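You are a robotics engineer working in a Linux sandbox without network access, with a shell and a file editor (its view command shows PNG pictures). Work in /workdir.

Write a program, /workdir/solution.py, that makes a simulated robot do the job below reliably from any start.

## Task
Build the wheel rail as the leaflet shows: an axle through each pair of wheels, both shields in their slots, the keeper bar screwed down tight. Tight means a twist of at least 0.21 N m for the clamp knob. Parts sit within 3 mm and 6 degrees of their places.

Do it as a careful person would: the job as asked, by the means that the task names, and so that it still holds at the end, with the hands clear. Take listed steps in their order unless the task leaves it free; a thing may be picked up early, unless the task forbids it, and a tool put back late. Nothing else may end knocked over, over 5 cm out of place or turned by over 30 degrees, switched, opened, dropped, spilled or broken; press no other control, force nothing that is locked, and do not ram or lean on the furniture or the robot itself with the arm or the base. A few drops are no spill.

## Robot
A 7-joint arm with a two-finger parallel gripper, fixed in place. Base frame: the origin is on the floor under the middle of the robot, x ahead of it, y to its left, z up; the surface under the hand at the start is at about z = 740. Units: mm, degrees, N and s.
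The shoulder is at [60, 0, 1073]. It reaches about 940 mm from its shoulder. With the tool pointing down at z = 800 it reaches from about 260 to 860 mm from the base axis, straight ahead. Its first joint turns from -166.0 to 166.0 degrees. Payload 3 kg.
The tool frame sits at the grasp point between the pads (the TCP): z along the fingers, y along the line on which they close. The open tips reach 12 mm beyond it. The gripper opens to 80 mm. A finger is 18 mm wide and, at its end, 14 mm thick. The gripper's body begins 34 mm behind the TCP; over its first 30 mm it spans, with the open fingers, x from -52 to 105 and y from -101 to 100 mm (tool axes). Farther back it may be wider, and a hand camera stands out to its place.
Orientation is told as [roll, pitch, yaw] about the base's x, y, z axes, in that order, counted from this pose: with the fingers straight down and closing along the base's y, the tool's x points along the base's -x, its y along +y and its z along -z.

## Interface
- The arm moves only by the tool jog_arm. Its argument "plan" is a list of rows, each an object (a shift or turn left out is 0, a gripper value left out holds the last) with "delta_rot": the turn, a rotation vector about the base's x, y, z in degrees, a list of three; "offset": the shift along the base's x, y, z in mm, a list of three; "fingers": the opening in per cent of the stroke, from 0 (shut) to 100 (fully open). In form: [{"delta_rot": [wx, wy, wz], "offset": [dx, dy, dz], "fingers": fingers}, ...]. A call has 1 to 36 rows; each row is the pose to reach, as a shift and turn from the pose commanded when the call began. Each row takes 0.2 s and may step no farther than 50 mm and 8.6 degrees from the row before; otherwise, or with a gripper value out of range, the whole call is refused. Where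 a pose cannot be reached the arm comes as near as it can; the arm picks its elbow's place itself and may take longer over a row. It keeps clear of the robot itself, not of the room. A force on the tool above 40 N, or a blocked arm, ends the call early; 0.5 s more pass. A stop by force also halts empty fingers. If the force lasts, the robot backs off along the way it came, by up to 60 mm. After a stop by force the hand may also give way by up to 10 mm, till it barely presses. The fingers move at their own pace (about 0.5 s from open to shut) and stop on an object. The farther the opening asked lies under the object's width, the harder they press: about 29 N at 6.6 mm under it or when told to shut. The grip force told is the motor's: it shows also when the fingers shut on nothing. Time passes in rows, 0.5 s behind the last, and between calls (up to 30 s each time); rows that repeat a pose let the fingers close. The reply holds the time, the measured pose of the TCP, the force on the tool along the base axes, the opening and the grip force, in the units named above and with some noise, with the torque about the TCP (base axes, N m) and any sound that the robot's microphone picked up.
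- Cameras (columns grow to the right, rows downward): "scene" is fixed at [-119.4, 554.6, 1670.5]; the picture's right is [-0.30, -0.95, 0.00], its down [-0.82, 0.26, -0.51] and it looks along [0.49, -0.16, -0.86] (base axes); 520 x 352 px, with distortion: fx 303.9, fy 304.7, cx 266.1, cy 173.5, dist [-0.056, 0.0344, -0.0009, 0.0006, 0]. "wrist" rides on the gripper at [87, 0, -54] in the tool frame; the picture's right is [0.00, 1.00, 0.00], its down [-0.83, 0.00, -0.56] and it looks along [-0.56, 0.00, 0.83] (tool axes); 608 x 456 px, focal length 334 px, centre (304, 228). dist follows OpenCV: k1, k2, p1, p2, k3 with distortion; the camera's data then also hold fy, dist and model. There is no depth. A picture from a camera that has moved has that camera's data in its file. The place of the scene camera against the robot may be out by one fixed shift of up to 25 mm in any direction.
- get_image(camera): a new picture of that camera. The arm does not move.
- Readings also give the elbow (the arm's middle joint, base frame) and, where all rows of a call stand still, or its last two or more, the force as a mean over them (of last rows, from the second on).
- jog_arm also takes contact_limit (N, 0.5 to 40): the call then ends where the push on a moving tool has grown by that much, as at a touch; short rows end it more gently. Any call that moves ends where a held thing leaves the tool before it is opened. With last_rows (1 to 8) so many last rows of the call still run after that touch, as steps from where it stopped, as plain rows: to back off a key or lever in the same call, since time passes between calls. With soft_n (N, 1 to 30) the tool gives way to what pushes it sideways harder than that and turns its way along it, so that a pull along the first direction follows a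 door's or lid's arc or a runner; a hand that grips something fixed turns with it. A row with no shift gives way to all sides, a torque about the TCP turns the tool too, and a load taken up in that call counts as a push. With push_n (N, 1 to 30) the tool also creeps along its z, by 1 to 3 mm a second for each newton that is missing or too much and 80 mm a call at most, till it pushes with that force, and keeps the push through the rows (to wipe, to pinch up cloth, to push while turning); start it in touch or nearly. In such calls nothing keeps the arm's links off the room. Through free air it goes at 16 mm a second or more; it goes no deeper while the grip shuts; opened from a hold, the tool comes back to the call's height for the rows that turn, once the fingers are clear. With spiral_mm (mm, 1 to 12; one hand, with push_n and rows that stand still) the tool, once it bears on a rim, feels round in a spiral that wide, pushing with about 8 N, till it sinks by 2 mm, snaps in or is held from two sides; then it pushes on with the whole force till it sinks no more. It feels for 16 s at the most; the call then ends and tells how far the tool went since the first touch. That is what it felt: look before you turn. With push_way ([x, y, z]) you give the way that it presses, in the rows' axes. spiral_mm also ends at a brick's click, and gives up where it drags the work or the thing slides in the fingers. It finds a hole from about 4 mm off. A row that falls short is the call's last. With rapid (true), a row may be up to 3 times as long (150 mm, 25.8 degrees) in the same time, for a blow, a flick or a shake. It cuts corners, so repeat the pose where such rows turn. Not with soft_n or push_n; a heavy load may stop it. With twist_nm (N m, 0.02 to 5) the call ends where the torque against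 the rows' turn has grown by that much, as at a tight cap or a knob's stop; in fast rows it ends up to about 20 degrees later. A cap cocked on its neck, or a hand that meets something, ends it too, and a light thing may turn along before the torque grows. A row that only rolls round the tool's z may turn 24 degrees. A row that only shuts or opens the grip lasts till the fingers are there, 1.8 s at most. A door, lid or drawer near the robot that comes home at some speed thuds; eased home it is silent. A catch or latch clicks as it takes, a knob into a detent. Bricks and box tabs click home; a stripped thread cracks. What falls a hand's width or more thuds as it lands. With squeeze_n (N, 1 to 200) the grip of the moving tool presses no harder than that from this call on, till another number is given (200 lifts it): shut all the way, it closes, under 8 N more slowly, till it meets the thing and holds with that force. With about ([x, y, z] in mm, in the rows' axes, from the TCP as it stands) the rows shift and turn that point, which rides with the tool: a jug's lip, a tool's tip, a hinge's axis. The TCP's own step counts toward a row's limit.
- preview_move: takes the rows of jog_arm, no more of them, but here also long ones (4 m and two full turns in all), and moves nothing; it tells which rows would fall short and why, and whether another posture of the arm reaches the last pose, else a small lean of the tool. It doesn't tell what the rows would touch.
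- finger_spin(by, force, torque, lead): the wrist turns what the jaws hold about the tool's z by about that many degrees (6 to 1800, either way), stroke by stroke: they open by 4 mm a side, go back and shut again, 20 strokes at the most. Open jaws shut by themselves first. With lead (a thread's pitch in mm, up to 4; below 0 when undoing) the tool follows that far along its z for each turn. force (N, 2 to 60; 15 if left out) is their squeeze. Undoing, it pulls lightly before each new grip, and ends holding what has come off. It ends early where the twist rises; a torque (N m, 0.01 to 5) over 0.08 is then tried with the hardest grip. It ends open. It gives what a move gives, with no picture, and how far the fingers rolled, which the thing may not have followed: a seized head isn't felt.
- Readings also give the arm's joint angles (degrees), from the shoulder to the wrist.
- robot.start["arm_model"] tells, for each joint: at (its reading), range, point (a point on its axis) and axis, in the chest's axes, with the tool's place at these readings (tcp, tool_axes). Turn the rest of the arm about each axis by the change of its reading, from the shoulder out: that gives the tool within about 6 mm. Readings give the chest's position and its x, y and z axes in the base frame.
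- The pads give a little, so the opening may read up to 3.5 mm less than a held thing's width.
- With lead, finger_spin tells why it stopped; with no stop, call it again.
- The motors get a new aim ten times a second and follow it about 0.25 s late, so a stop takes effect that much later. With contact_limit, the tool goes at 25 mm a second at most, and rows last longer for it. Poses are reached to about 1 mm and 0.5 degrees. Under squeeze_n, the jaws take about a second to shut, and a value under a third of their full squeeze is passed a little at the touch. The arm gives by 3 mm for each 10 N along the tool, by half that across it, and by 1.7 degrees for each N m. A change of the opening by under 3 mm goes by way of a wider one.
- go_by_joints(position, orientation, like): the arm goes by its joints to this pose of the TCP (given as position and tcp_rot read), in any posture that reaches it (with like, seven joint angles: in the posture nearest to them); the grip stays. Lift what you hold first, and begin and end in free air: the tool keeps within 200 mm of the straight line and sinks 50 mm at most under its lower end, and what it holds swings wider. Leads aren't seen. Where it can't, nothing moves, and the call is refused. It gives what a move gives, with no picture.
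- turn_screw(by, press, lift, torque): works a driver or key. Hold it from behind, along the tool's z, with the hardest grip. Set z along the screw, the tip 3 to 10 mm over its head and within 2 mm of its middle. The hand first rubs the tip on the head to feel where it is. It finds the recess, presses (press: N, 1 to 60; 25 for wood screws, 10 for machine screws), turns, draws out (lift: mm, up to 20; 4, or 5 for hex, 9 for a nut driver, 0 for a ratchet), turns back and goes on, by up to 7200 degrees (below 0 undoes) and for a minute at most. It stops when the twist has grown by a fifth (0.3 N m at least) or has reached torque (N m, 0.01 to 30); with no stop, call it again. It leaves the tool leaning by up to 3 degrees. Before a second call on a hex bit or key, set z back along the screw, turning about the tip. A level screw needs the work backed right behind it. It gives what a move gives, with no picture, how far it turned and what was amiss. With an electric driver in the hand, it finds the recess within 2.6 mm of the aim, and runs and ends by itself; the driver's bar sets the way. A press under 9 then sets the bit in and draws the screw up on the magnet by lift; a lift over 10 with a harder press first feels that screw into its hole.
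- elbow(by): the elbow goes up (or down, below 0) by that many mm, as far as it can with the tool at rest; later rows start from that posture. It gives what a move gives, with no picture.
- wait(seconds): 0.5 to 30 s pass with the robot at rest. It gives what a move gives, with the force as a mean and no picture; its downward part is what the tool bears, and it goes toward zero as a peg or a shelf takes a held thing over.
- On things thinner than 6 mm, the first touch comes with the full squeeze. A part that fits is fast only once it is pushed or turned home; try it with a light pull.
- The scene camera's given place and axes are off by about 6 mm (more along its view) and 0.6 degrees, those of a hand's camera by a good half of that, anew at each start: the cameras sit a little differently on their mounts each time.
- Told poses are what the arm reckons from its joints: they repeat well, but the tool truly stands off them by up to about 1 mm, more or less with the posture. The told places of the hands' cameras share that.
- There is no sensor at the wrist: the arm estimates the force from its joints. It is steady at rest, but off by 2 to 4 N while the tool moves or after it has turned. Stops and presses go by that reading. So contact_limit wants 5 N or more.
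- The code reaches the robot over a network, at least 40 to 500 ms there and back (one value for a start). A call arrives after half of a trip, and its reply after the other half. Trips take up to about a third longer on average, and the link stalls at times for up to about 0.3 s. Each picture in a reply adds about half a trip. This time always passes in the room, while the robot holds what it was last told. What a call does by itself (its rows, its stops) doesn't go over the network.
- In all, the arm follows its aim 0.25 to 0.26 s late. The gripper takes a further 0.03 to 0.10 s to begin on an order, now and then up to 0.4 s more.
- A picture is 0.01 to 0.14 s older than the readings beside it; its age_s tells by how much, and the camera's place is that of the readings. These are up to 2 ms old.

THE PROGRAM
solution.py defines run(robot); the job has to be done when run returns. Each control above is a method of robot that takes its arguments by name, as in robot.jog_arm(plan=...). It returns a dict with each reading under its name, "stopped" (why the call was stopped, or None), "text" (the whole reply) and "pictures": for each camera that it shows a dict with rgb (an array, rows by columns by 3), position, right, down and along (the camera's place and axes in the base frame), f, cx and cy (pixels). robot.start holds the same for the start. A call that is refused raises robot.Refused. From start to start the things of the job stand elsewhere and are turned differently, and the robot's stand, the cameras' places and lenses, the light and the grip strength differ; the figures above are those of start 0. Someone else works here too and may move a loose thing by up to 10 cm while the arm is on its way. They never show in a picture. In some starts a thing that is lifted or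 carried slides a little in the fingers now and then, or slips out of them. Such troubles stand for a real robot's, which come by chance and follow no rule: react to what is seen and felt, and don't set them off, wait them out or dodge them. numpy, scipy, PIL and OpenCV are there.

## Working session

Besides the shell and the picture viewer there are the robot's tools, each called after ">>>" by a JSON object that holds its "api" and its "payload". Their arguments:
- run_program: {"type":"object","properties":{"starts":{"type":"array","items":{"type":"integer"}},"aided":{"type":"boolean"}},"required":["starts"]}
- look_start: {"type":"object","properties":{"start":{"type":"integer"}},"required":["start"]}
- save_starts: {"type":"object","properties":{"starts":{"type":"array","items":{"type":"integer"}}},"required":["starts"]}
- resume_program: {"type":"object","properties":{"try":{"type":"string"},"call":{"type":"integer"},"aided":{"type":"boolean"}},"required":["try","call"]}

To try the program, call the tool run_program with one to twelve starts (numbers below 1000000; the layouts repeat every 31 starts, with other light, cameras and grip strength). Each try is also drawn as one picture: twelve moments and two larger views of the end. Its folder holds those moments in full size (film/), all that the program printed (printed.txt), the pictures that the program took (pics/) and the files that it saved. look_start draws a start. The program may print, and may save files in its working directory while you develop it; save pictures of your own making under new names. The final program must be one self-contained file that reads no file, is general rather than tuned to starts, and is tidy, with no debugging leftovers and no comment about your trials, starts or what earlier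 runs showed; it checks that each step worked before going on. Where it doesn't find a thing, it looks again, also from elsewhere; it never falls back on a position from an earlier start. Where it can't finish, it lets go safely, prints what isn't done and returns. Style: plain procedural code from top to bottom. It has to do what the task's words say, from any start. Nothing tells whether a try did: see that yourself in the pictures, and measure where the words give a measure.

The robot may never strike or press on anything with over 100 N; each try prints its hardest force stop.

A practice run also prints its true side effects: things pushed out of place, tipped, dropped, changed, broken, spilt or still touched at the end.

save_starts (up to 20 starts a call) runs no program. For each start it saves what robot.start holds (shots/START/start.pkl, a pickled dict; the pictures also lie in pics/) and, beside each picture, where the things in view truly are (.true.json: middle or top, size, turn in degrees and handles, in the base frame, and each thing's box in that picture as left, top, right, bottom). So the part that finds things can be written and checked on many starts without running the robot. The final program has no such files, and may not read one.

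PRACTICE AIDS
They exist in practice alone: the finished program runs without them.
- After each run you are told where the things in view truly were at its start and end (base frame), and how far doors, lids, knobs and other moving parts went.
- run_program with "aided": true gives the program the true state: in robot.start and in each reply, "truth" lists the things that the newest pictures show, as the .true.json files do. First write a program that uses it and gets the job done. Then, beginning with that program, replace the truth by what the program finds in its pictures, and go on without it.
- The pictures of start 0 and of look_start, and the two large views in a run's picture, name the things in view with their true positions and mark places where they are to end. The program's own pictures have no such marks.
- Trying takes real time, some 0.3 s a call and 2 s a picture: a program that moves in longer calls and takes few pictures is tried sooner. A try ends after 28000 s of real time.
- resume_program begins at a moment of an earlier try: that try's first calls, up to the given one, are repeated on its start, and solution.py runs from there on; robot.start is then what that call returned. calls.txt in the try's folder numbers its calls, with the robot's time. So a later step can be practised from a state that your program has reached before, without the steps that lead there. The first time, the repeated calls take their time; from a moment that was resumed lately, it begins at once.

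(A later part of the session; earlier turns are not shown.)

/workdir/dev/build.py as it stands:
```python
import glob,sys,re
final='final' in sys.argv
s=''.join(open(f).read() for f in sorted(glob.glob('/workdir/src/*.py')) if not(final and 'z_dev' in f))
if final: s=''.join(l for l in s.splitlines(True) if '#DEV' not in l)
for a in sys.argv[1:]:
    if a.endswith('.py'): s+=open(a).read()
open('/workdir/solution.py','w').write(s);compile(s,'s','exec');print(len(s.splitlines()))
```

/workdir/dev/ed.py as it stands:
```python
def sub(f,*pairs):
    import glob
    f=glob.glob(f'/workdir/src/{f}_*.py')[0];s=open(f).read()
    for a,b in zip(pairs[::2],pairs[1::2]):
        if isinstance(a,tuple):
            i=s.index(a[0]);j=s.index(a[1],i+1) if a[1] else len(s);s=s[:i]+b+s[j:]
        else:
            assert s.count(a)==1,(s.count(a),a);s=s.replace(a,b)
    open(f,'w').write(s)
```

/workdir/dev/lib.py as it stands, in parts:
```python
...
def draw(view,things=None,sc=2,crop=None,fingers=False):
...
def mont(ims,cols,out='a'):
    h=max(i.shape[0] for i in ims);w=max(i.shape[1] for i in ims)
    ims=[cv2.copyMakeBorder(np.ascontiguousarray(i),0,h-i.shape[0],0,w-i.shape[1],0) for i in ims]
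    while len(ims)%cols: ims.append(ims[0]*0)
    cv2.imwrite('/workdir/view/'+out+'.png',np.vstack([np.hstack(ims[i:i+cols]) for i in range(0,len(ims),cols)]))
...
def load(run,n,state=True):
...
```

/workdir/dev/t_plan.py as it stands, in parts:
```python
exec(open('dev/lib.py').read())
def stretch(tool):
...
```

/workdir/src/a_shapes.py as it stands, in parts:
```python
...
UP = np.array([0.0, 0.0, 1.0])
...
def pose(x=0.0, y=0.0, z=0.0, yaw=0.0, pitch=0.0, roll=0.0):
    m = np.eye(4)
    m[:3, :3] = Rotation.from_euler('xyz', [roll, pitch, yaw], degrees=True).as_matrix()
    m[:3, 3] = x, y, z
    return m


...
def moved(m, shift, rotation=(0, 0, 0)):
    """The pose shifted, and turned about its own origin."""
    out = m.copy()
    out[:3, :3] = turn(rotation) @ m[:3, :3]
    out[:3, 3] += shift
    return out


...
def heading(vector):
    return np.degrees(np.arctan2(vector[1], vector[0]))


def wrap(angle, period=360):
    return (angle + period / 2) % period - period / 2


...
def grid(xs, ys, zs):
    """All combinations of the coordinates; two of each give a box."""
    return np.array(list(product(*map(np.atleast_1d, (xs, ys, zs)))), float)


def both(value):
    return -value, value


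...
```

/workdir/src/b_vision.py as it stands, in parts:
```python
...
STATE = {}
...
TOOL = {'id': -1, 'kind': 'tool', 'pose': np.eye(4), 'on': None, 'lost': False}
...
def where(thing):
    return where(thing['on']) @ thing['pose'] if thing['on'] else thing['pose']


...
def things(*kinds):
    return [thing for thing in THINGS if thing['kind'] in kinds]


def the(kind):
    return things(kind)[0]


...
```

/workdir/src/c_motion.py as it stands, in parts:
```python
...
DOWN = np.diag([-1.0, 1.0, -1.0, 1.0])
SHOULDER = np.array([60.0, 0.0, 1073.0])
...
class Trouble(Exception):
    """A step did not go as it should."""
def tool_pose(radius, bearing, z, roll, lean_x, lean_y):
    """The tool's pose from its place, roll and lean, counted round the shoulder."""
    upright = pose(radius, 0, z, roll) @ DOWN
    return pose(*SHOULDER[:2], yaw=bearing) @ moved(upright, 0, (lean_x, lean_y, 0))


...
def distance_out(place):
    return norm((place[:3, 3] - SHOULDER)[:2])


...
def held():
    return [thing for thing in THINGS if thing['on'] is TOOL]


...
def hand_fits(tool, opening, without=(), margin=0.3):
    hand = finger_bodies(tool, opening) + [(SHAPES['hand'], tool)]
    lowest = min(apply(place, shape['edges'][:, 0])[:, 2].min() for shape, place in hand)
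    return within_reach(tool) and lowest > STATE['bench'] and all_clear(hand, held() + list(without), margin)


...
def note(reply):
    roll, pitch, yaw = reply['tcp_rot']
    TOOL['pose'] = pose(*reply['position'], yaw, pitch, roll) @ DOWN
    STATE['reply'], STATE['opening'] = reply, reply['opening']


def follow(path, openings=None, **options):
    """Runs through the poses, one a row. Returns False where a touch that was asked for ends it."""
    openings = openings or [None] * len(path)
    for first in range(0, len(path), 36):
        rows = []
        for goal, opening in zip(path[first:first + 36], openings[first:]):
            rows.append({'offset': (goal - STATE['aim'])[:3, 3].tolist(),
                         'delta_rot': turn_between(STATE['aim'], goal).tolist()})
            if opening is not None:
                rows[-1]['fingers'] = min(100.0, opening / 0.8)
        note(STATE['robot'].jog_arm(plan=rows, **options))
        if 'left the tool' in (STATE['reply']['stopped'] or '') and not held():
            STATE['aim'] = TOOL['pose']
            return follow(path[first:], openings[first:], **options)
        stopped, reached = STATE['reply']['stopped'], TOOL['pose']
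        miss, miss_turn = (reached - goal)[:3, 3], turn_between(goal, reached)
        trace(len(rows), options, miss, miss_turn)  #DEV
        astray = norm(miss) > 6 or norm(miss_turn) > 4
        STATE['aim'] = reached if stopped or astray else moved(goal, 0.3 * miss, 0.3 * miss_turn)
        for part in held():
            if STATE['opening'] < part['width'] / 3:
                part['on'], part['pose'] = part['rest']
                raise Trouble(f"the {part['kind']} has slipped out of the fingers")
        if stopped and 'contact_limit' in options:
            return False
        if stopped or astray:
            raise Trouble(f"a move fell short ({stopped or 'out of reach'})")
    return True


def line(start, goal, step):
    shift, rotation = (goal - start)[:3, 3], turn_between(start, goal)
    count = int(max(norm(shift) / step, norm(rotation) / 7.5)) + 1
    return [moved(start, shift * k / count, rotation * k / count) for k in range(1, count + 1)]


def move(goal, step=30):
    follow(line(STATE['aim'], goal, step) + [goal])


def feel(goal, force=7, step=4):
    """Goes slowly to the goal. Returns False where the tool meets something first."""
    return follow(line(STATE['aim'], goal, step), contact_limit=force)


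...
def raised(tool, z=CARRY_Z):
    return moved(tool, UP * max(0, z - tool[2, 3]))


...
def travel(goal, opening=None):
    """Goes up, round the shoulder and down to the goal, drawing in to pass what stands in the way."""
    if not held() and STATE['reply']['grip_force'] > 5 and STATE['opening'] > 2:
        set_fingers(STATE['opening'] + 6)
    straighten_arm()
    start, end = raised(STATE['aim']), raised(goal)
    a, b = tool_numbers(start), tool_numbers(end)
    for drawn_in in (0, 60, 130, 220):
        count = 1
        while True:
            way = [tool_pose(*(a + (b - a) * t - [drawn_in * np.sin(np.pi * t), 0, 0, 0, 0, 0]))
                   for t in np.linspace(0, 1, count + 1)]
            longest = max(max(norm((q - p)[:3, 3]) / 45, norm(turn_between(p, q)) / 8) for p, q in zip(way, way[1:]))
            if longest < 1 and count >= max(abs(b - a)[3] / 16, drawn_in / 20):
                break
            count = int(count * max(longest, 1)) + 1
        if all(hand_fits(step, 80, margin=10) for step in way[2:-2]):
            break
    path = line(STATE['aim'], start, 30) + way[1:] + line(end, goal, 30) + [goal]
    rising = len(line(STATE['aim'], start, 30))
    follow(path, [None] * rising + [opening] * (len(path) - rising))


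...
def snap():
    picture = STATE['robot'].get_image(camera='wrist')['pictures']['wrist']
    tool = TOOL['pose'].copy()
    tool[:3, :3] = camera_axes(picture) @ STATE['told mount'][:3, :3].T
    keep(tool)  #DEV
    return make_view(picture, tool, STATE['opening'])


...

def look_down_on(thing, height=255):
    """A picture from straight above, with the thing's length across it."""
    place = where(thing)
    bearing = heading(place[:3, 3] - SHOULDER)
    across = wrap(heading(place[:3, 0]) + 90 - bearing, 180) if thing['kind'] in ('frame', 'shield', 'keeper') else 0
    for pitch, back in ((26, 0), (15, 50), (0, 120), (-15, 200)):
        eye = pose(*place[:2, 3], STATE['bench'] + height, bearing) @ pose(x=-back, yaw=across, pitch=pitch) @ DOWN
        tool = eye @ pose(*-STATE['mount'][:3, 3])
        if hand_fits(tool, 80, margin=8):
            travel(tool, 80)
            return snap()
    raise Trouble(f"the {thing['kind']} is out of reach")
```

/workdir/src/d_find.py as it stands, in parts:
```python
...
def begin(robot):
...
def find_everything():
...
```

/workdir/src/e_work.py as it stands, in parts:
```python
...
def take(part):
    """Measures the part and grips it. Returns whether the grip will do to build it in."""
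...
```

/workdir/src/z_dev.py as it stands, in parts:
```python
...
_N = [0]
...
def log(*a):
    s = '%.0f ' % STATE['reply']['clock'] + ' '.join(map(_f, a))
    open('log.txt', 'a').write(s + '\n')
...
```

View /workdir/view/a.png

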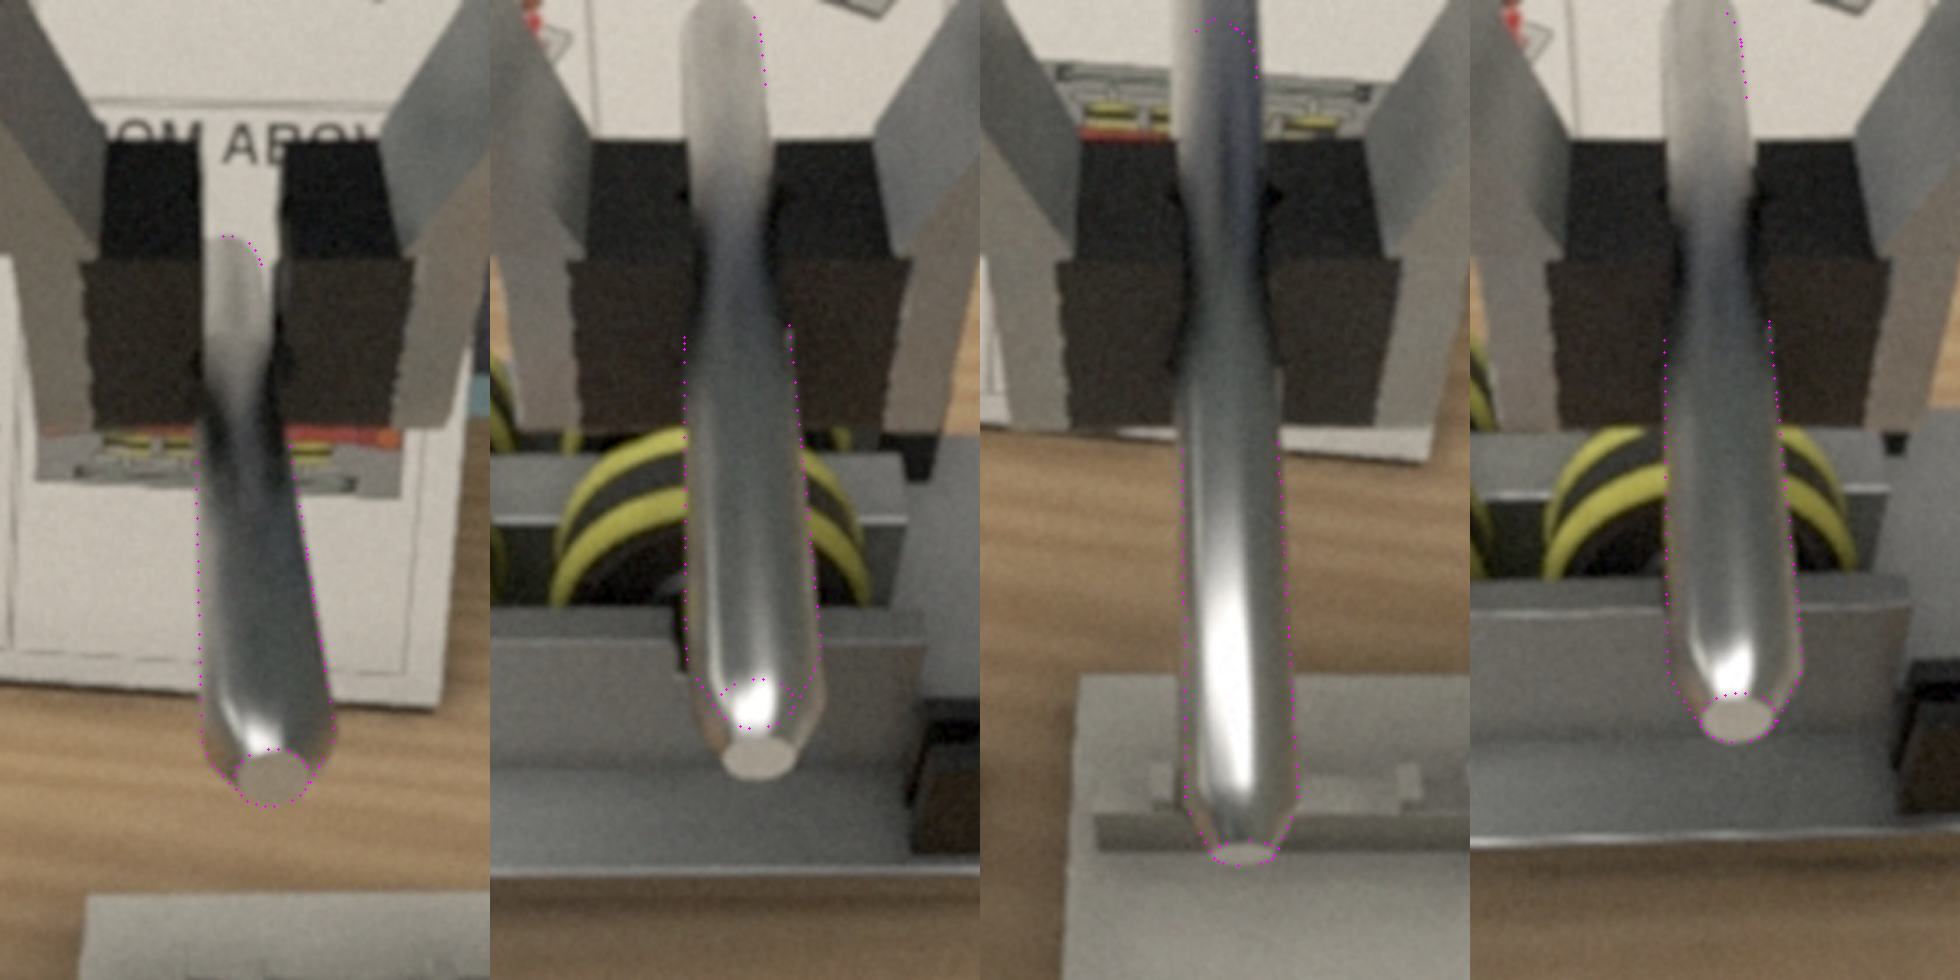

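```bash
cd /workdir && python - <<'E'
exec(open('dev/ed.py').read())
sub('c', ("def look_down_on(thing", None), '''def look_at(place, across=0, height=255):
    """A picture from above the place, or as near to that as the arm gets."""
    bearing = heading(place[:3, 3] - SHOULDER)
    for pitch, back in ((26, 0), (26, -60), (15, 50), (15, -110), (0, 120), (-15, 200)):
        eye = pose(*place[:2, 3], STATE['bench'] + height, bearing) @ pose(x=-back, yaw=across, pitch=pitch) @ DOWN
        tool = eye @ pose(*-STATE['mount'][:3, 3])
        if hand_fits(tool, 80, margin=8):
            travel(tool, 80)
            return snap()
    raise Trouble('a place to look at is out of reach')


def look_down_on(thing, height=255):
    """A picture from above, with a long thing's length across it."""
    place = where(thing)
    across = wrap(heading(place[:3, 0]) + 90 - heading(place[:3, 3] - SHOULDER), 180)
    return look_at(place, across * (thing['kind'] in ('frame', 'shield', 'keeper')), height)


def look_around(place):
    """Pictures of the place from three sides."""
    middle = pose(*place[:3, 3], heading(place[:3, 3] - SHOULDER))
    return [look_at(middle @ pose(x, y), height=265) for x, y in ((35, -100), (-80, 0), (35, 100))]
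''',
"    follow(path, [None] * rising + [opening] * (len(path) - rising))", "    follow(path, [None] * rising + [None if held() else opening] * (len(path) - rising))",
("        if 'left the tool' in", "        miss, miss_turn"), """        stopped = STATE['reply']['stopped']
        if stopped and 'left the tool' in stopped:
            note(STATE['robot'].wait(seconds=0.5))
            STATE['aim'] = TOOL['pose']
            if not held():
                return follow(path[first:], openings[first:], **options)
        reached = TOOL['pose']
""")
E
cat > /tmp/probe.py <<'E'

def run(robot):
    begin(robot)
    find_everything()
    rng = np.random.default_rng(int(STATE['reply']['position'][0]*10))
    if abs(STATE['bearing']) < 20:
      for az, leans in ((0,(22,30,38,46,54)),(30,(30,42)),(55,(36,))):
       for lean in leans:
        T = tool_pose(680, 55, 880, 0, 0, 0)
        d = T[:3,:3] @ np.array([np.cos(np.radians(az)), np.sin(np.radians(az)), 0])
        T = moved(T, 0, np.cross(UP, d) * lean)
        try:
            travel(T, 0)
            n = T[:3,:3].T @ -UP
            box = (grid((-52,105),both(101),(-64,-34)) @ n).max(); fin = (grid(both(9),both(14),12) @ n).max()
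            move(moved(T, UP*(740+max(box,fin)+12-880)))
            feel(moved(T, UP*(745-880)), 6, 2)
            n = TOOL['pose'][:3,:3].T @ -UP
            print('az',az,'lean',lean,'n',n.round(3),'height %.1f box %.1f fingers %.1f'%(TOOL['pose'][2,3]-740,box,fin))
            move(raised(STATE['aim']))
        except Trouble as e: print(az,lean,e)
    for kind in ('wheel','axle','knob','shield','keeper'):
        try:
            part = min(things(kind), key=lambda t: distance_out(where(t)))
            take(part)
            k = rng.integers(0,5)
            a = STATE['aim']; b = raised(a); d = (where(the('frame'))-a)[:3,3]*[1,1,0]
            path = line(a,b,30)+line(b,moved(b,d/norm(d)*170),45)
            part['on'], part['pose'] = part['rest']
            rows=[{'offset':(g-a)[:3,3].tolist(),'fingers':0 if i<=k else (part['width']+6)/.8} for i,g in enumerate(path[:k+3])]
            robot.jog_arm(plan=rows); note(robot.wait(seconds=1)); STATE['aim']=TOOL['pose']
            part['lost']=True
            look_around(where(part))
            tr=[(t['centre'],t['yaw'],t['tilt']) for t in STATE['reply'].get('truth',[]) if kind in t['name'] and 'board' not in t['name'] and 'frame' not in t['name']]
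            log('DROP',kind,part['id'],k,_N[0],tr)
        except Trouble as e: print(kind,e)
E
python dev/build.py /tmp/probe.py
```

```text
1406
```

>>> {"api": "run_program", "payload": {"starts": [9,2,10,11,14,17,18,21], "aided": true}}

```text
start 9: the program ran to its end; ended at 239 s after 128 calls; force stops 0; side effects: none; picture: runs/020_start9/film.png
truly, at the start (base frame, mm): wheel rail frame middle [692.0, -15.0, 764.0], turned -92.0 degrees; rail wheel middle [522.0, 326.0, 779.0], turned -84.0 degrees; rail wheel middle [531.0, 239.0, 779.0], turned -84.0 degrees; rail wheel middle [584.0, 332.0, 779.0], turned -84.0 degrees; rail wheel middle [593.0, 245.0, 779.0], turned -84.0 degrees; rail wheel middle [646.0, 339.0, 779.0], turned -84.0 degrees; rail wheel middle [655.0, 251.0, 779.0], turned -84.0 degrees; rail wheel middle [708.0, 345.0, 779.0], turned -84.0 degrees; rail wheel middle [716.0, 257.0, 779.0], turned -84.0 degrees; steel axle middle [725.0, -294.0, 766.0], turned -93.0 degrees; steel axle middle [724.0, -338.0, 766.0], turned -93.0 degrees; steel axle middle [722.0, -382.0, 766.0], turned -93.0 degrees; steel axle middle [720.0, -426.0, 766.0], turned -93.0 degrees; side shield middle [480.0, -33.0, 768.0], turned -93.0 degrees; side shield middle [522.0, -35.0, 768.0], turned -93.0 degrees; keeper bar middle [566.0, -38.0, 764.0], turned -93.0 degrees
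truly, at the end (base frame, mm): wheel rail frame middle [692.0, -15.0, 764.0], turned -92.0 degrees; rail wheel middle [522.0, 326.0, 779.0], turned -84.0 degrees; rail wheel middle [618.0, 159.0, 759.0], turned -93.0 degrees; rail wheel middle [584.0, 332.0, 779.0], turned -84.0 degrees; rail wheel middle [593.0, 245.0, 779.0], turned -84.0 degrees; rail wheel middle [646.0, 339.0, 779.0], turned -84.0 degrees; rail wheel middle [655.0, 251.0, 779.0], turned -84.0 degrees; rail wheel middle [708.0, 345.0, 779.0], turned -84.0 degrees; rail wheel middle [716.0, 257.0, 779.0], turned -84.0 degrees; steel axle middle [725.0, -259.0, 744.0], turned -82.0 degrees; steel axle middle [724.0, -338.0, 766.0], turned -93.0 degrees; steel axle middle [722.0, -382.0, 766.0], turned -93.0 degrees; steel axle middle [720.0, -426.0, 766.0], turned -93.0 degrees; side shield middle [488.0, -32.0, 784.0], turned -94.0 degrees; side shield middle [522.0, -35.0, 768.0], turned -93.0 degrees; keeper bar middle [669.0, -20.0, 771.0], turned -92.0 degrees
az 0 lean 22 n [0.376 0.003 0.927] height 14.7 box 7.8 fingers 14.5
az 0 lean 30 n [ 0.503 -0.006  0.864] height 15.1 box 23.1 fingers 14.9
az 0 lean 38 n [ 0.617 -0.001  0.787] height 15.3 box 37.9 fingers 15.0
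az 0 lean 46 n [0.712 0.004 0.702] height 33.6 box 51.9 fingers 14.8
0 54 a move fell short (out of reach)
az 30 lean 30 n [0.429 0.249 0.868] height 18.0 box 41.3 fingers 17.8
az 30 lean 42 n [0.582 0.335 0.741] height 18.9 box 69.4 fingers 18.8
az 55 lean 36 n [0.332 0.483 0.81 ] height 19.5 box 56.5 fingers 19.5

start 2: the program ran to its end; ended at 144 s after 94 calls; force stops 0; side effects: none; picture: runs/020_start2/film.png
truly, at the start (base frame, mm): wheel rail frame middle [524.0, 416.0, 764.0], turned 140.0 degrees; rail wheel middle [120.0, 554.0, 779.0], turned -45.0 degrees; rail wheel middle [182.0, 492.0, 779.0], turned -45.0 degrees; rail wheel middle [164.0, 598.0, 779.0], turned -45.0 degrees; rail wheel middle [226.0, 536.0, 779.0], turned -45.0 degrees; rail wheel middle [207.0, 642.0, 779.0], turned -45.0 degrees; rail wheel middle [270.0, 580.0, 779.0], turned -45.0 degrees; rail wheel middle [251.0, 686.0, 779.0], turned -45.0 degrees; rail wheel middle [313.0, 624.0, 779.0], turned -45.0 degrees; steel axle middle [762.0, 260.0, 766.0], turned -58.0 degrees; steel axle middle [785.0, 223.0, 766.0], turned -58.0 degrees; steel axle middle [809.0, 186.0, 766.0], turned -58.0 degrees; steel axle middle [832.0, 148.0, 766.0], turned -58.0 degrees; side shield middle [329.0, 270.0, 768.0], turned -42.0 degrees; side shield middle [357.0, 301.0, 768.0], turned -42.0 degrees; keeper bar middle [386.0, 334.0, 764.0], turned -42.0 degrees
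truly, at the end (base frame, mm): wheel rail frame middle [524.0, 416.0, 764.0], turned 140.0 degrees; rail wheel middle [120.0, 554.0, 779.0], turned -45.0 degrees; rail wheel middle [150.0, 466.0, 760.0], turned -43.0 degrees; rail wheel middle [164.0, 598.0, 779.0], turned -45.0 degrees; rail wheel middle [226.0, 536.0, 779.0], turned -45.0 degrees; rail wheel middle [207.0, 642.0, 779.0], turned -45.0 degrees; rail wheel middle [270.0, 580.0, 779.0], turned -45.0 degrees; rail wheel middle [251.0, 686.0, 779.0], turned -45.0 degrees; rail wheel middle [313.0, 624.0, 779.0], turned -45.0 degrees; steel axle middle [762.0, 260.0, 766.0], turned -58.0 degrees; steel axle middle [785.0, 223.0, 766.0], turned -58.0 degrees; steel axle middle [809.0, 186.0, 766.0], turned -58.0 degrees; steel axle middle [832.0, 148.0, 766.0], turned -58.0 degrees; side shield middle [345.0, 283.0, 768.0], turned -42.0 degrees; side shield middle [357.0, 301.0, 768.0], turned -42.0 degrees; keeper bar middle [389.0, 336.0, 764.0], turned -42.0 degrees

start 10: the program ran to its end; ended at 134 s after 84 calls; force stops 0; side effects: side shield is still touched; picture: runs/020_start10/film.png
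truly, at the start (base frame, mm): wheel rail frame middle [451.0, 398.0, 764.0], turned -48.0 degrees; rail wheel middle [68.0, 545.0, 779.0], turned -20.0 degrees; rail wheel middle [150.0, 515.0, 779.0], turned -20.0 degrees; rail wheel middle [89.0, 603.0, 779.0], turned -20.0 degrees; rail wheel middle [171.0, 573.0, 779.0], turned -20.0 degrees; rail wheel middle [110.0, 662.0, 779.0], turned -20.0 degrees; rail wheel middle [193.0, 632.0, 779.0], turned -20.0 degrees; rail wheel middle [131.0, 720.0, 779.0], turned -20.0 degrees; rail wheel middle [214.0, 690.0, 779.0], turned -20.0 degrees; steel axle middle [729.0, 203.0, 766.0], turned -39.0 degrees; steel axle middle [763.0, 175.0, 766.0], turned -39.0 degrees; steel axle middle [798.0, 148.0, 766.0], turned -39.0 degrees; steel axle middle [832.0, 120.0, 766.0], turned -39.0 degrees; side shield middle [269.0, 213.0, 768.0], turned -44.0 degrees; side shield middle [298.0, 243.0, 768.0], turned -44.0 degrees; keeper bar middle [329.0, 275.0, 764.0], turned -44.0 degrees
truly, at the end (base frame, mm): wheel rail frame middle [451.0, 398.0, 764.0], turned -48.0 degrees; rail wheel middle [68.0, 545.0, 779.0], turned -20.0 degrees; rail wheel middle [269.0, 486.0, 758.0], turned -103.0 degrees; rail wheel middle [89.0, 603.0, 779.0], turned -20.0 degrees; rail wheel middle [171.0, 573.0, 779.0], turned -20.0 degrees; rail wheel middle [110.0, 662.0, 779.0], turned -20.0 degrees; rail wheel middle [193.0, 632.0, 779.0], turned -20.0 degrees; rail wheel middle [131.0, 720.0, 779.0], turned -20.0 degrees; rail wheel middle [214.0, 690.0, 779.0], turned -20.0 degrees; steel axle middle [666.0, 250.0, 744.0], turned 141.0 degrees; steel axle middle [763.0, 175.0, 766.0], turned -39.0 degrees; steel axle middle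 [798.0, 148.0, 766.0], turned -39.0 degrees; steel axle middle [832.0, 120.0, 766.0], turned -39.0 degrees; side shield middle [316.0, 262.0, 768.0], turned -44.0 degrees; side shield middle [298.0, 243.0, 768.0], turned -44.0 degrees; keeper bar middle [329.0, 275.0, 764.0], turned -44.0 degrees
keeper the fingers met something on the way to the keeper

start 11: the program ran to its end; ended at 142 s after 86 calls; force stops 0; side effects: none; picture: runs/020_start11/film.png
truly, at the start (base frame, mm): wheel rail frame middle [463.0, 520.0, 764.0], turned -34.0 degrees; rail wheel middle [76.0, 634.0, 779.0], turned -40.0 degrees; rail wheel middle [143.0, 577.0, 779.0], turned -40.0 degrees; rail wheel middle [116.0, 681.0, 779.0], turned -40.0 degrees; rail wheel middle [183.0, 624.0, 779.0], turned -40.0 degrees; rail wheel middle [156.0, 729.0, 779.0], turned -40.0 degrees; rail wheel middle [223.0, 672.0, 779.0], turned -40.0 degrees; rail wheel middle [196.0, 776.0, 779.0], turned -40.0 degrees; rail wheel middle [263.0, 719.0, 779.0], turned -40.0 degrees; steel axle middle [605.0, 267.0, 766.0], turned -54.0 degrees; steel axle middle [630.0, 231.0, 766.0], turned -54.0 degrees; steel axle middle [656.0, 195.0, 766.0], turned -54.0 degrees; steel axle middle [681.0, 159.0, 766.0], turned -54.0 degrees; side shield middle [291.0, 357.0, 768.0], turned -46.0 degrees; side shield middle [321.0, 386.0, 768.0], turned -46.0 degrees; keeper bar middle [352.0, 417.0, 764.0], turned -46.0 degrees
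truly, at the end (base frame, mm): wheel rail frame middle [463.0, 520.0, 764.0], turned -34.0 degrees; rail wheel middle [76.0, 634.0, 779.0], turned -40.0 degrees; rail wheel middle [143.0, 577.0, 779.0], turned -40.0 degrees; rail wheel middle [116.0, 681.0, 779.0], turned -40.0 degrees; rail wheel middle [183.0, 624.0, 779.0], turned -40.0 degrees; rail wheel middle [156.0, 729.0, 779.0], turned -40.0 degrees; rail wheel middle [223.0, 672.0, 779.0], turned -40.0 degrees; rail wheel middle [196.0, 776.0, 779.0], turned -40.0 degrees; rail wheel middle [263.0, 719.0, 779.0], turned -40.0 degrees; steel axle middle [606.0, 267.0, 766.0], turned -54.0 degrees; steel axle middle [630.0, 231.0, 766.0], turned -54.0 degrees; steel axle middle [656.0, 195.0, 766.0], turned -54.0 degrees; side shield middle [347.0, 411.0, 768.0], turned -46.0 degrees; side shield middle [321.0, 386.0, 768.0], turned -46.0 degrees; keeper bar middle [354.0, 418.0, 764.0], turned -46.0 degrees; clamp knob middle [735.0, 365.0, 751.0], turned -13.0 degrees
keeper the fingers did not get the keeper

start 14: the program ran to its end; ended at 146 s after 94 calls; force stops 0; side effects: none; picture: runs/020_start14/film.png
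truly, at the start (base frame, mm): wheel rail frame middle [503.0, 434.0, 764.0], turned 132.0 degrees; rail wheel middle [119.0, 582.0, 779.0], turned -52.0 degrees; rail wheel middle [173.0, 512.0, 779.0], turned -52.0 degrees; rail wheel middle [168.0, 620.0, 779.0], turned -52.0 degrees; rail wheel middle [222.0, 551.0, 779.0], turned -52.0 degrees; rail wheel middle [216.0, 658.0, 779.0], turned -52.0 degrees; rail wheel middle [271.0, 589.0, 779.0], turned -52.0 degrees; rail wheel middle [265.0, 697.0, 779.0], turned -52.0 degrees; rail wheel middle [319.0, 627.0, 779.0], turned -52.0 degrees; steel axle middle [706.0, 259.0, 766.0], turned -47.0 degrees; steel axle middle [736.0, 227.0, 766.0], turned -47.0 degrees; steel axle middle [766.0, 194.0, 766.0], turned -47.0 degrees; steel axle middle [796.0, 162.0, 766.0], turned -47.0 degrees; side shield middle [370.0, 277.0, 768.0], turned -47.0 degrees; side shield middle [401.0, 306.0, 768.0], turned -47.0 degrees; keeper bar middle [433.0, 336.0, 764.0], turned -47.0 degrees
truly, at the end (base frame, mm): wheel rail frame middle [503.0, 434.0, 764.0], turned 132.0 degrees; rail wheel middle [119.0, 582.0, 779.0], turned -52.0 degrees; rail wheel middle [325.0, 498.0, 753.0], turned -47.0 degrees; rail wheel middle [168.0, 620.0, 779.0], turned -52.0 degrees; rail wheel middle [222.0, 551.0, 779.0], turned -52.0 degrees; rail wheel middle [216.0, 658.0, 779.0], turned -52.0 degrees; rail wheel middle [271.0, 589.0, 779.0], turned -52.0 degrees; rail wheel middle [265.0, 697.0, 779.0], turned -52.0 degrees; rail wheel middle [319.0, 627.0, 779.0], turned -52.0 degrees; steel axle middle [664.0, 304.0, 744.0], turned 136.0 degrees; steel axle middle [736.0, 227.0, 766.0], turned -47.0 degrees; steel axle middle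 [766.0, 194.0, 766.0], turned -47.0 degrees; steel axle middle [796.0, 162.0, 766.0], turned -47.0 degrees; side shield middle [446.0, 361.0, 750.0], turned -45.0 degrees; side shield middle [401.0, 306.0, 768.0], turned -47.0 degrees; keeper bar middle [420.0, 325.0, 763.0], turned -47.0 degrees

start 17: the program ran to its end; ended at 152 s after 94 calls; force stops 0; side effects: side shield on the floor; picture: runs/020_start17/film.png
truly, at the start (base frame, mm): wheel rail frame middle [484.0, 479.0, 764.0], turned -59.0 degrees; rail wheel middle [100.0, 604.0, 779.0], turned -28.0 degrees; rail wheel middle [178.0, 562.0, 779.0], turned -28.0 degrees; rail wheel middle [207.0, 616.0, 779.0], turned -28.0 degrees; rail wheel middle [159.0, 713.0, 779.0], turned -28.0 degrees; rail wheel middle [237.0, 671.0, 779.0], turned -28.0 degrees; rail wheel middle [189.0, 767.0, 779.0], turned -28.0 degrees; rail wheel middle [266.0, 725.0, 779.0], turned -28.0 degrees; steel axle middle [790.0, 271.0, 766.0], turned -79.0 degrees; steel axle middle [799.0, 228.0, 766.0], turned -79.0 degrees; steel axle middle [807.0, 185.0, 766.0], turned -79.0 degrees; steel axle middle [815.0, 142.0, 766.0], turned -79.0 degrees; side shield middle [324.0, 302.0, 768.0], turned -47.0 degrees; side shield middle [354.0, 330.0, 768.0], turned -47.0 degrees; keeper bar middle [387.0, 360.0, 764.0], turned -47.0 degrees; clamp knob middle [643.0, 36.0, 751.0], turned 98.0 degrees
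truly, at the end (base frame, mm): wheel rail frame middle [484.0, 479.0, 764.0], turned -59.0 degrees; rail wheel middle [100.0, 603.0, 779.0], turned -28.0 degrees; rail wheel middle [121.0, 461.0, 750.0], turned 123.0 degrees; rail wheel middle [130.0, 658.0, 779.0], turned -28.0 degrees; rail wheel middle [207.0, 616.0, 779.0], turned -28.0 degrees; rail wheel middle [159.0, 713.0, 779.0], turned -28.0 degrees; rail wheel middle [237.0, 671.0, 779.0], turned -28.0 degrees; rail wheel middle [189.0, 767.0, 779.0], turned -28.0 degrees; rail wheel middle [266.0, 725.0, 779.0], turned -28.0 degrees; steel axle middle [790.0, 271.0, 766.0], turned -79.0 degrees; steel axle middle [799.0, 228.0, 766.0], turned -79.0 degrees; steel axle middle [807.0, 185.0, 766.0], turned -79.0 degrees; steel axle middle [815.0, 141.0, 766.0], turned -79.0 degrees; side shield middle [173.0, 335.0, 2.0], turned -106.0 degrees; side shield middle [354.0, 330.0, 768.0], turned -47.0 degrees; keeper bar middle [410.0, 389.0, 759.0], turned -46.0 degrees

start 18: the program ran to its end; ended at 183 s after 94 calls; force stops 0; side effects: none; picture: runs/020_start18/film.png
truly, at the start (base frame, mm): wheel rail frame middle [469.0, 531.0, 764.0], turned -31.0 degrees; rail wheel middle [28.0, 710.0, 779.0], turned -67.0 degrees; rail wheel middle [63.0, 629.0, 779.0], turned -67.0 degrees; rail wheel middle [85.0, 735.0, 779.0], turned -67.0 degrees; rail wheel middle [120.0, 654.0, 779.0], turned -67.0 degrees; rail wheel middle [142.0, 759.0, 779.0], turned -67.0 degrees; rail wheel middle [177.0, 678.0, 779.0], turned -67.0 degrees; rail wheel middle [199.0, 784.0, 779.0], turned -67.0 degrees; rail wheel middle [234.0, 703.0, 779.0], turned -67.0 degrees; steel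 axle middle [618.0, 309.0, 766.0], turned -45.0 degrees; steel axle middle [649.0, 277.0, 766.0], turned -45.0 degrees; steel axle middle [680.0, 246.0, 766.0], turned -45.0 degrees; steel axle middle [711.0, 215.0, 766.0], turned -45.0 degrees; side shield middle [307.0, 344.0, 768.0], turned -41.0 degrees; side shield middle [334.0, 375.0, 768.0], turned -41.0 degrees; keeper bar middle [363.0, 409.0, 764.0], turned -41.0 degrees
truly, at the end (base frame, mm): wheel rail frame middle [469.0, 531.0, 764.0], turned -31.0 degrees; rail wheel middle [28.0, 710.0, 779.0], turned -67.0 degrees; rail wheel middle [57.0, 628.0, 780.0], turned -66.0 degrees; rail wheel middle [85.0, 735.0, 779.0], turned -67.0 degrees; rail wheel middle [120.0, 654.0, 779.0], turned -67.0 degrees; rail wheel middle [142.0, 759.0, 779.0], turned -67.0 degrees; rail wheel middle [177.0, 678.0, 779.0], turned -67.0 degrees; rail wheel middle [199.0, 784.0, 779.0], turned -67.0 degrees; rail wheel middle [234.0, 703.0, 779.0], turned -67.0 degrees; steel axle middle [618.0, 309.0, 766.0], turned -45.0 degrees; steel axle middle [649.0, 278.0, 766.0], turned -45.0 degrees; steel axle middle [680.0, 247.0, 766.0], turned -45.0 degrees; steel axle middle [711.0, 215.0, 766.0], turned -45.0 degrees; side shield middle [306.0, 344.0, 768.0], turned -41.0 degrees; side shield middle [334.0, 375.0, 768.0], turned -41.0 degrees; keeper bar middle [394.0, 460.0, 756.0], turned -40.0 degrees

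start 21: the program ran to its end; ended at 147 s after 94 calls; force stops 0; side effects: none; picture: runs/020_start21/film.png
truly, at the start (base frame, mm): wheel rail frame middle [440.0, 518.0, 764.0], turned -51.0 degrees; rail wheel middle [27.0, 727.0, 779.0], turned -65.0 degrees; rail wheel middle [65.0, 648.0, 779.0], turned -65.0 degrees; rail wheel middle [83.0, 754.0, 779.0], turned -65.0 degrees; rail wheel middle [121.0, 674.0, 779.0], turned -65.0 degrees; rail wheel middle [139.0, 780.0, 779.0], turned -65.0 degrees; rail wheel middle [177.0, 701.0, 779.0], turned -65.0 degrees; rail wheel middle [195.0, 807.0, 779.0], turned -65.0 degrees; rail wheel middle [233.0, 728.0, 779.0], turned -65.0 degrees; steel axle middle [578.0, 236.0, 766.0], turned -49.0 degrees; steel axle middle [607.0, 202.0, 766.0], turned -49.0 degrees; steel axle middle [636.0, 169.0, 766.0], turned -49.0 degrees; steel axle middle [665.0, 136.0, 766.0], turned -49.0 degrees; side shield middle [243.0, 319.0, 768.0], turned -48.0 degrees; side shield middle [274.0, 347.0, 768.0], turned -48.0 degrees; keeper bar middle [359.0, 421.0, 759.0], turned -48.0 degrees
truly, at the end (base frame, mm): wheel rail frame middle [440.0, 518.0, 764.0], turned -51.0 degrees; rail wheel middle [27.0, 727.0, 779.0], turned -65.0 degrees; rail wheel middle [103.0, 519.0, 750.0], turned -167.0 degrees; rail wheel middle [83.0, 754.0, 779.0], turned -65.0 degrees; rail wheel middle [121.0, 675.0, 779.0], turned -63.0 degrees; rail wheel middle [139.0, 780.0, 779.0], turned -65.0 degrees; rail wheel middle [177.0, 701.0, 779.0], turned -65.0 degrees; rail wheel middle [195.0, 807.0, 779.0], turned -65.0 degrees; rail wheel middle [233.0, 728.0, 779.0], turned -65.0 degrees; steel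 axle middle [580.0, 236.0, 766.0], turned -50.0 degrees; steel axle middle [607.0, 202.0, 766.0], turned -49.0 degrees; steel axle middle [636.0, 169.0, 766.0], turned -49.0 degrees; steel axle middle [665.0, 136.0, 766.0], turned -49.0 degrees; side shield middle [324.0, 400.0, 745.0], turned -48.0 degrees; side shield middle [274.0, 347.0, 768.0], turned -48.0 degrees; keeper bar middle [363.0, 425.0, 759.0], turned -52.0 degrees
```

```bash
cd /workdir && cat > dev/drops.py <<'E'
def drops(kinds=None, pat='020_*'):
    out=[]
    for run in sorted(glob.glob('/workdir/runs/'+pat)):
        for l in open(run+'/log.txt'):
            w=l.split()
            if len(w)>1 and w[1]=='DROP' and (not kinds or w[2] in kinds): out.append((os.path.basename(run),w[2],int(w[3]),int(w[4]),int(w[5]),eval(l[l.index('['):])))
    return out
E
cat > /tmp/t.py <<'E'
exec(open('dev/lib.py').read());exec(open('dev/drops.py').read())
ims=[]
for kind in ('wheel','knob','shield','keeper'):
  for run,kind,i,k,n,tr in drops([kind]):
    v=load(run,n-1);im=np.ascontiguousarray(draw(v,[],0.55));cv2.putText(im,f'{run[4:]} {kind} k{k}',(5,14),0,.5,(0,0,255),2);ims.append(im)
mont(ims,6)
E
python /tmp/t.py
```

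```text
(no output)
```

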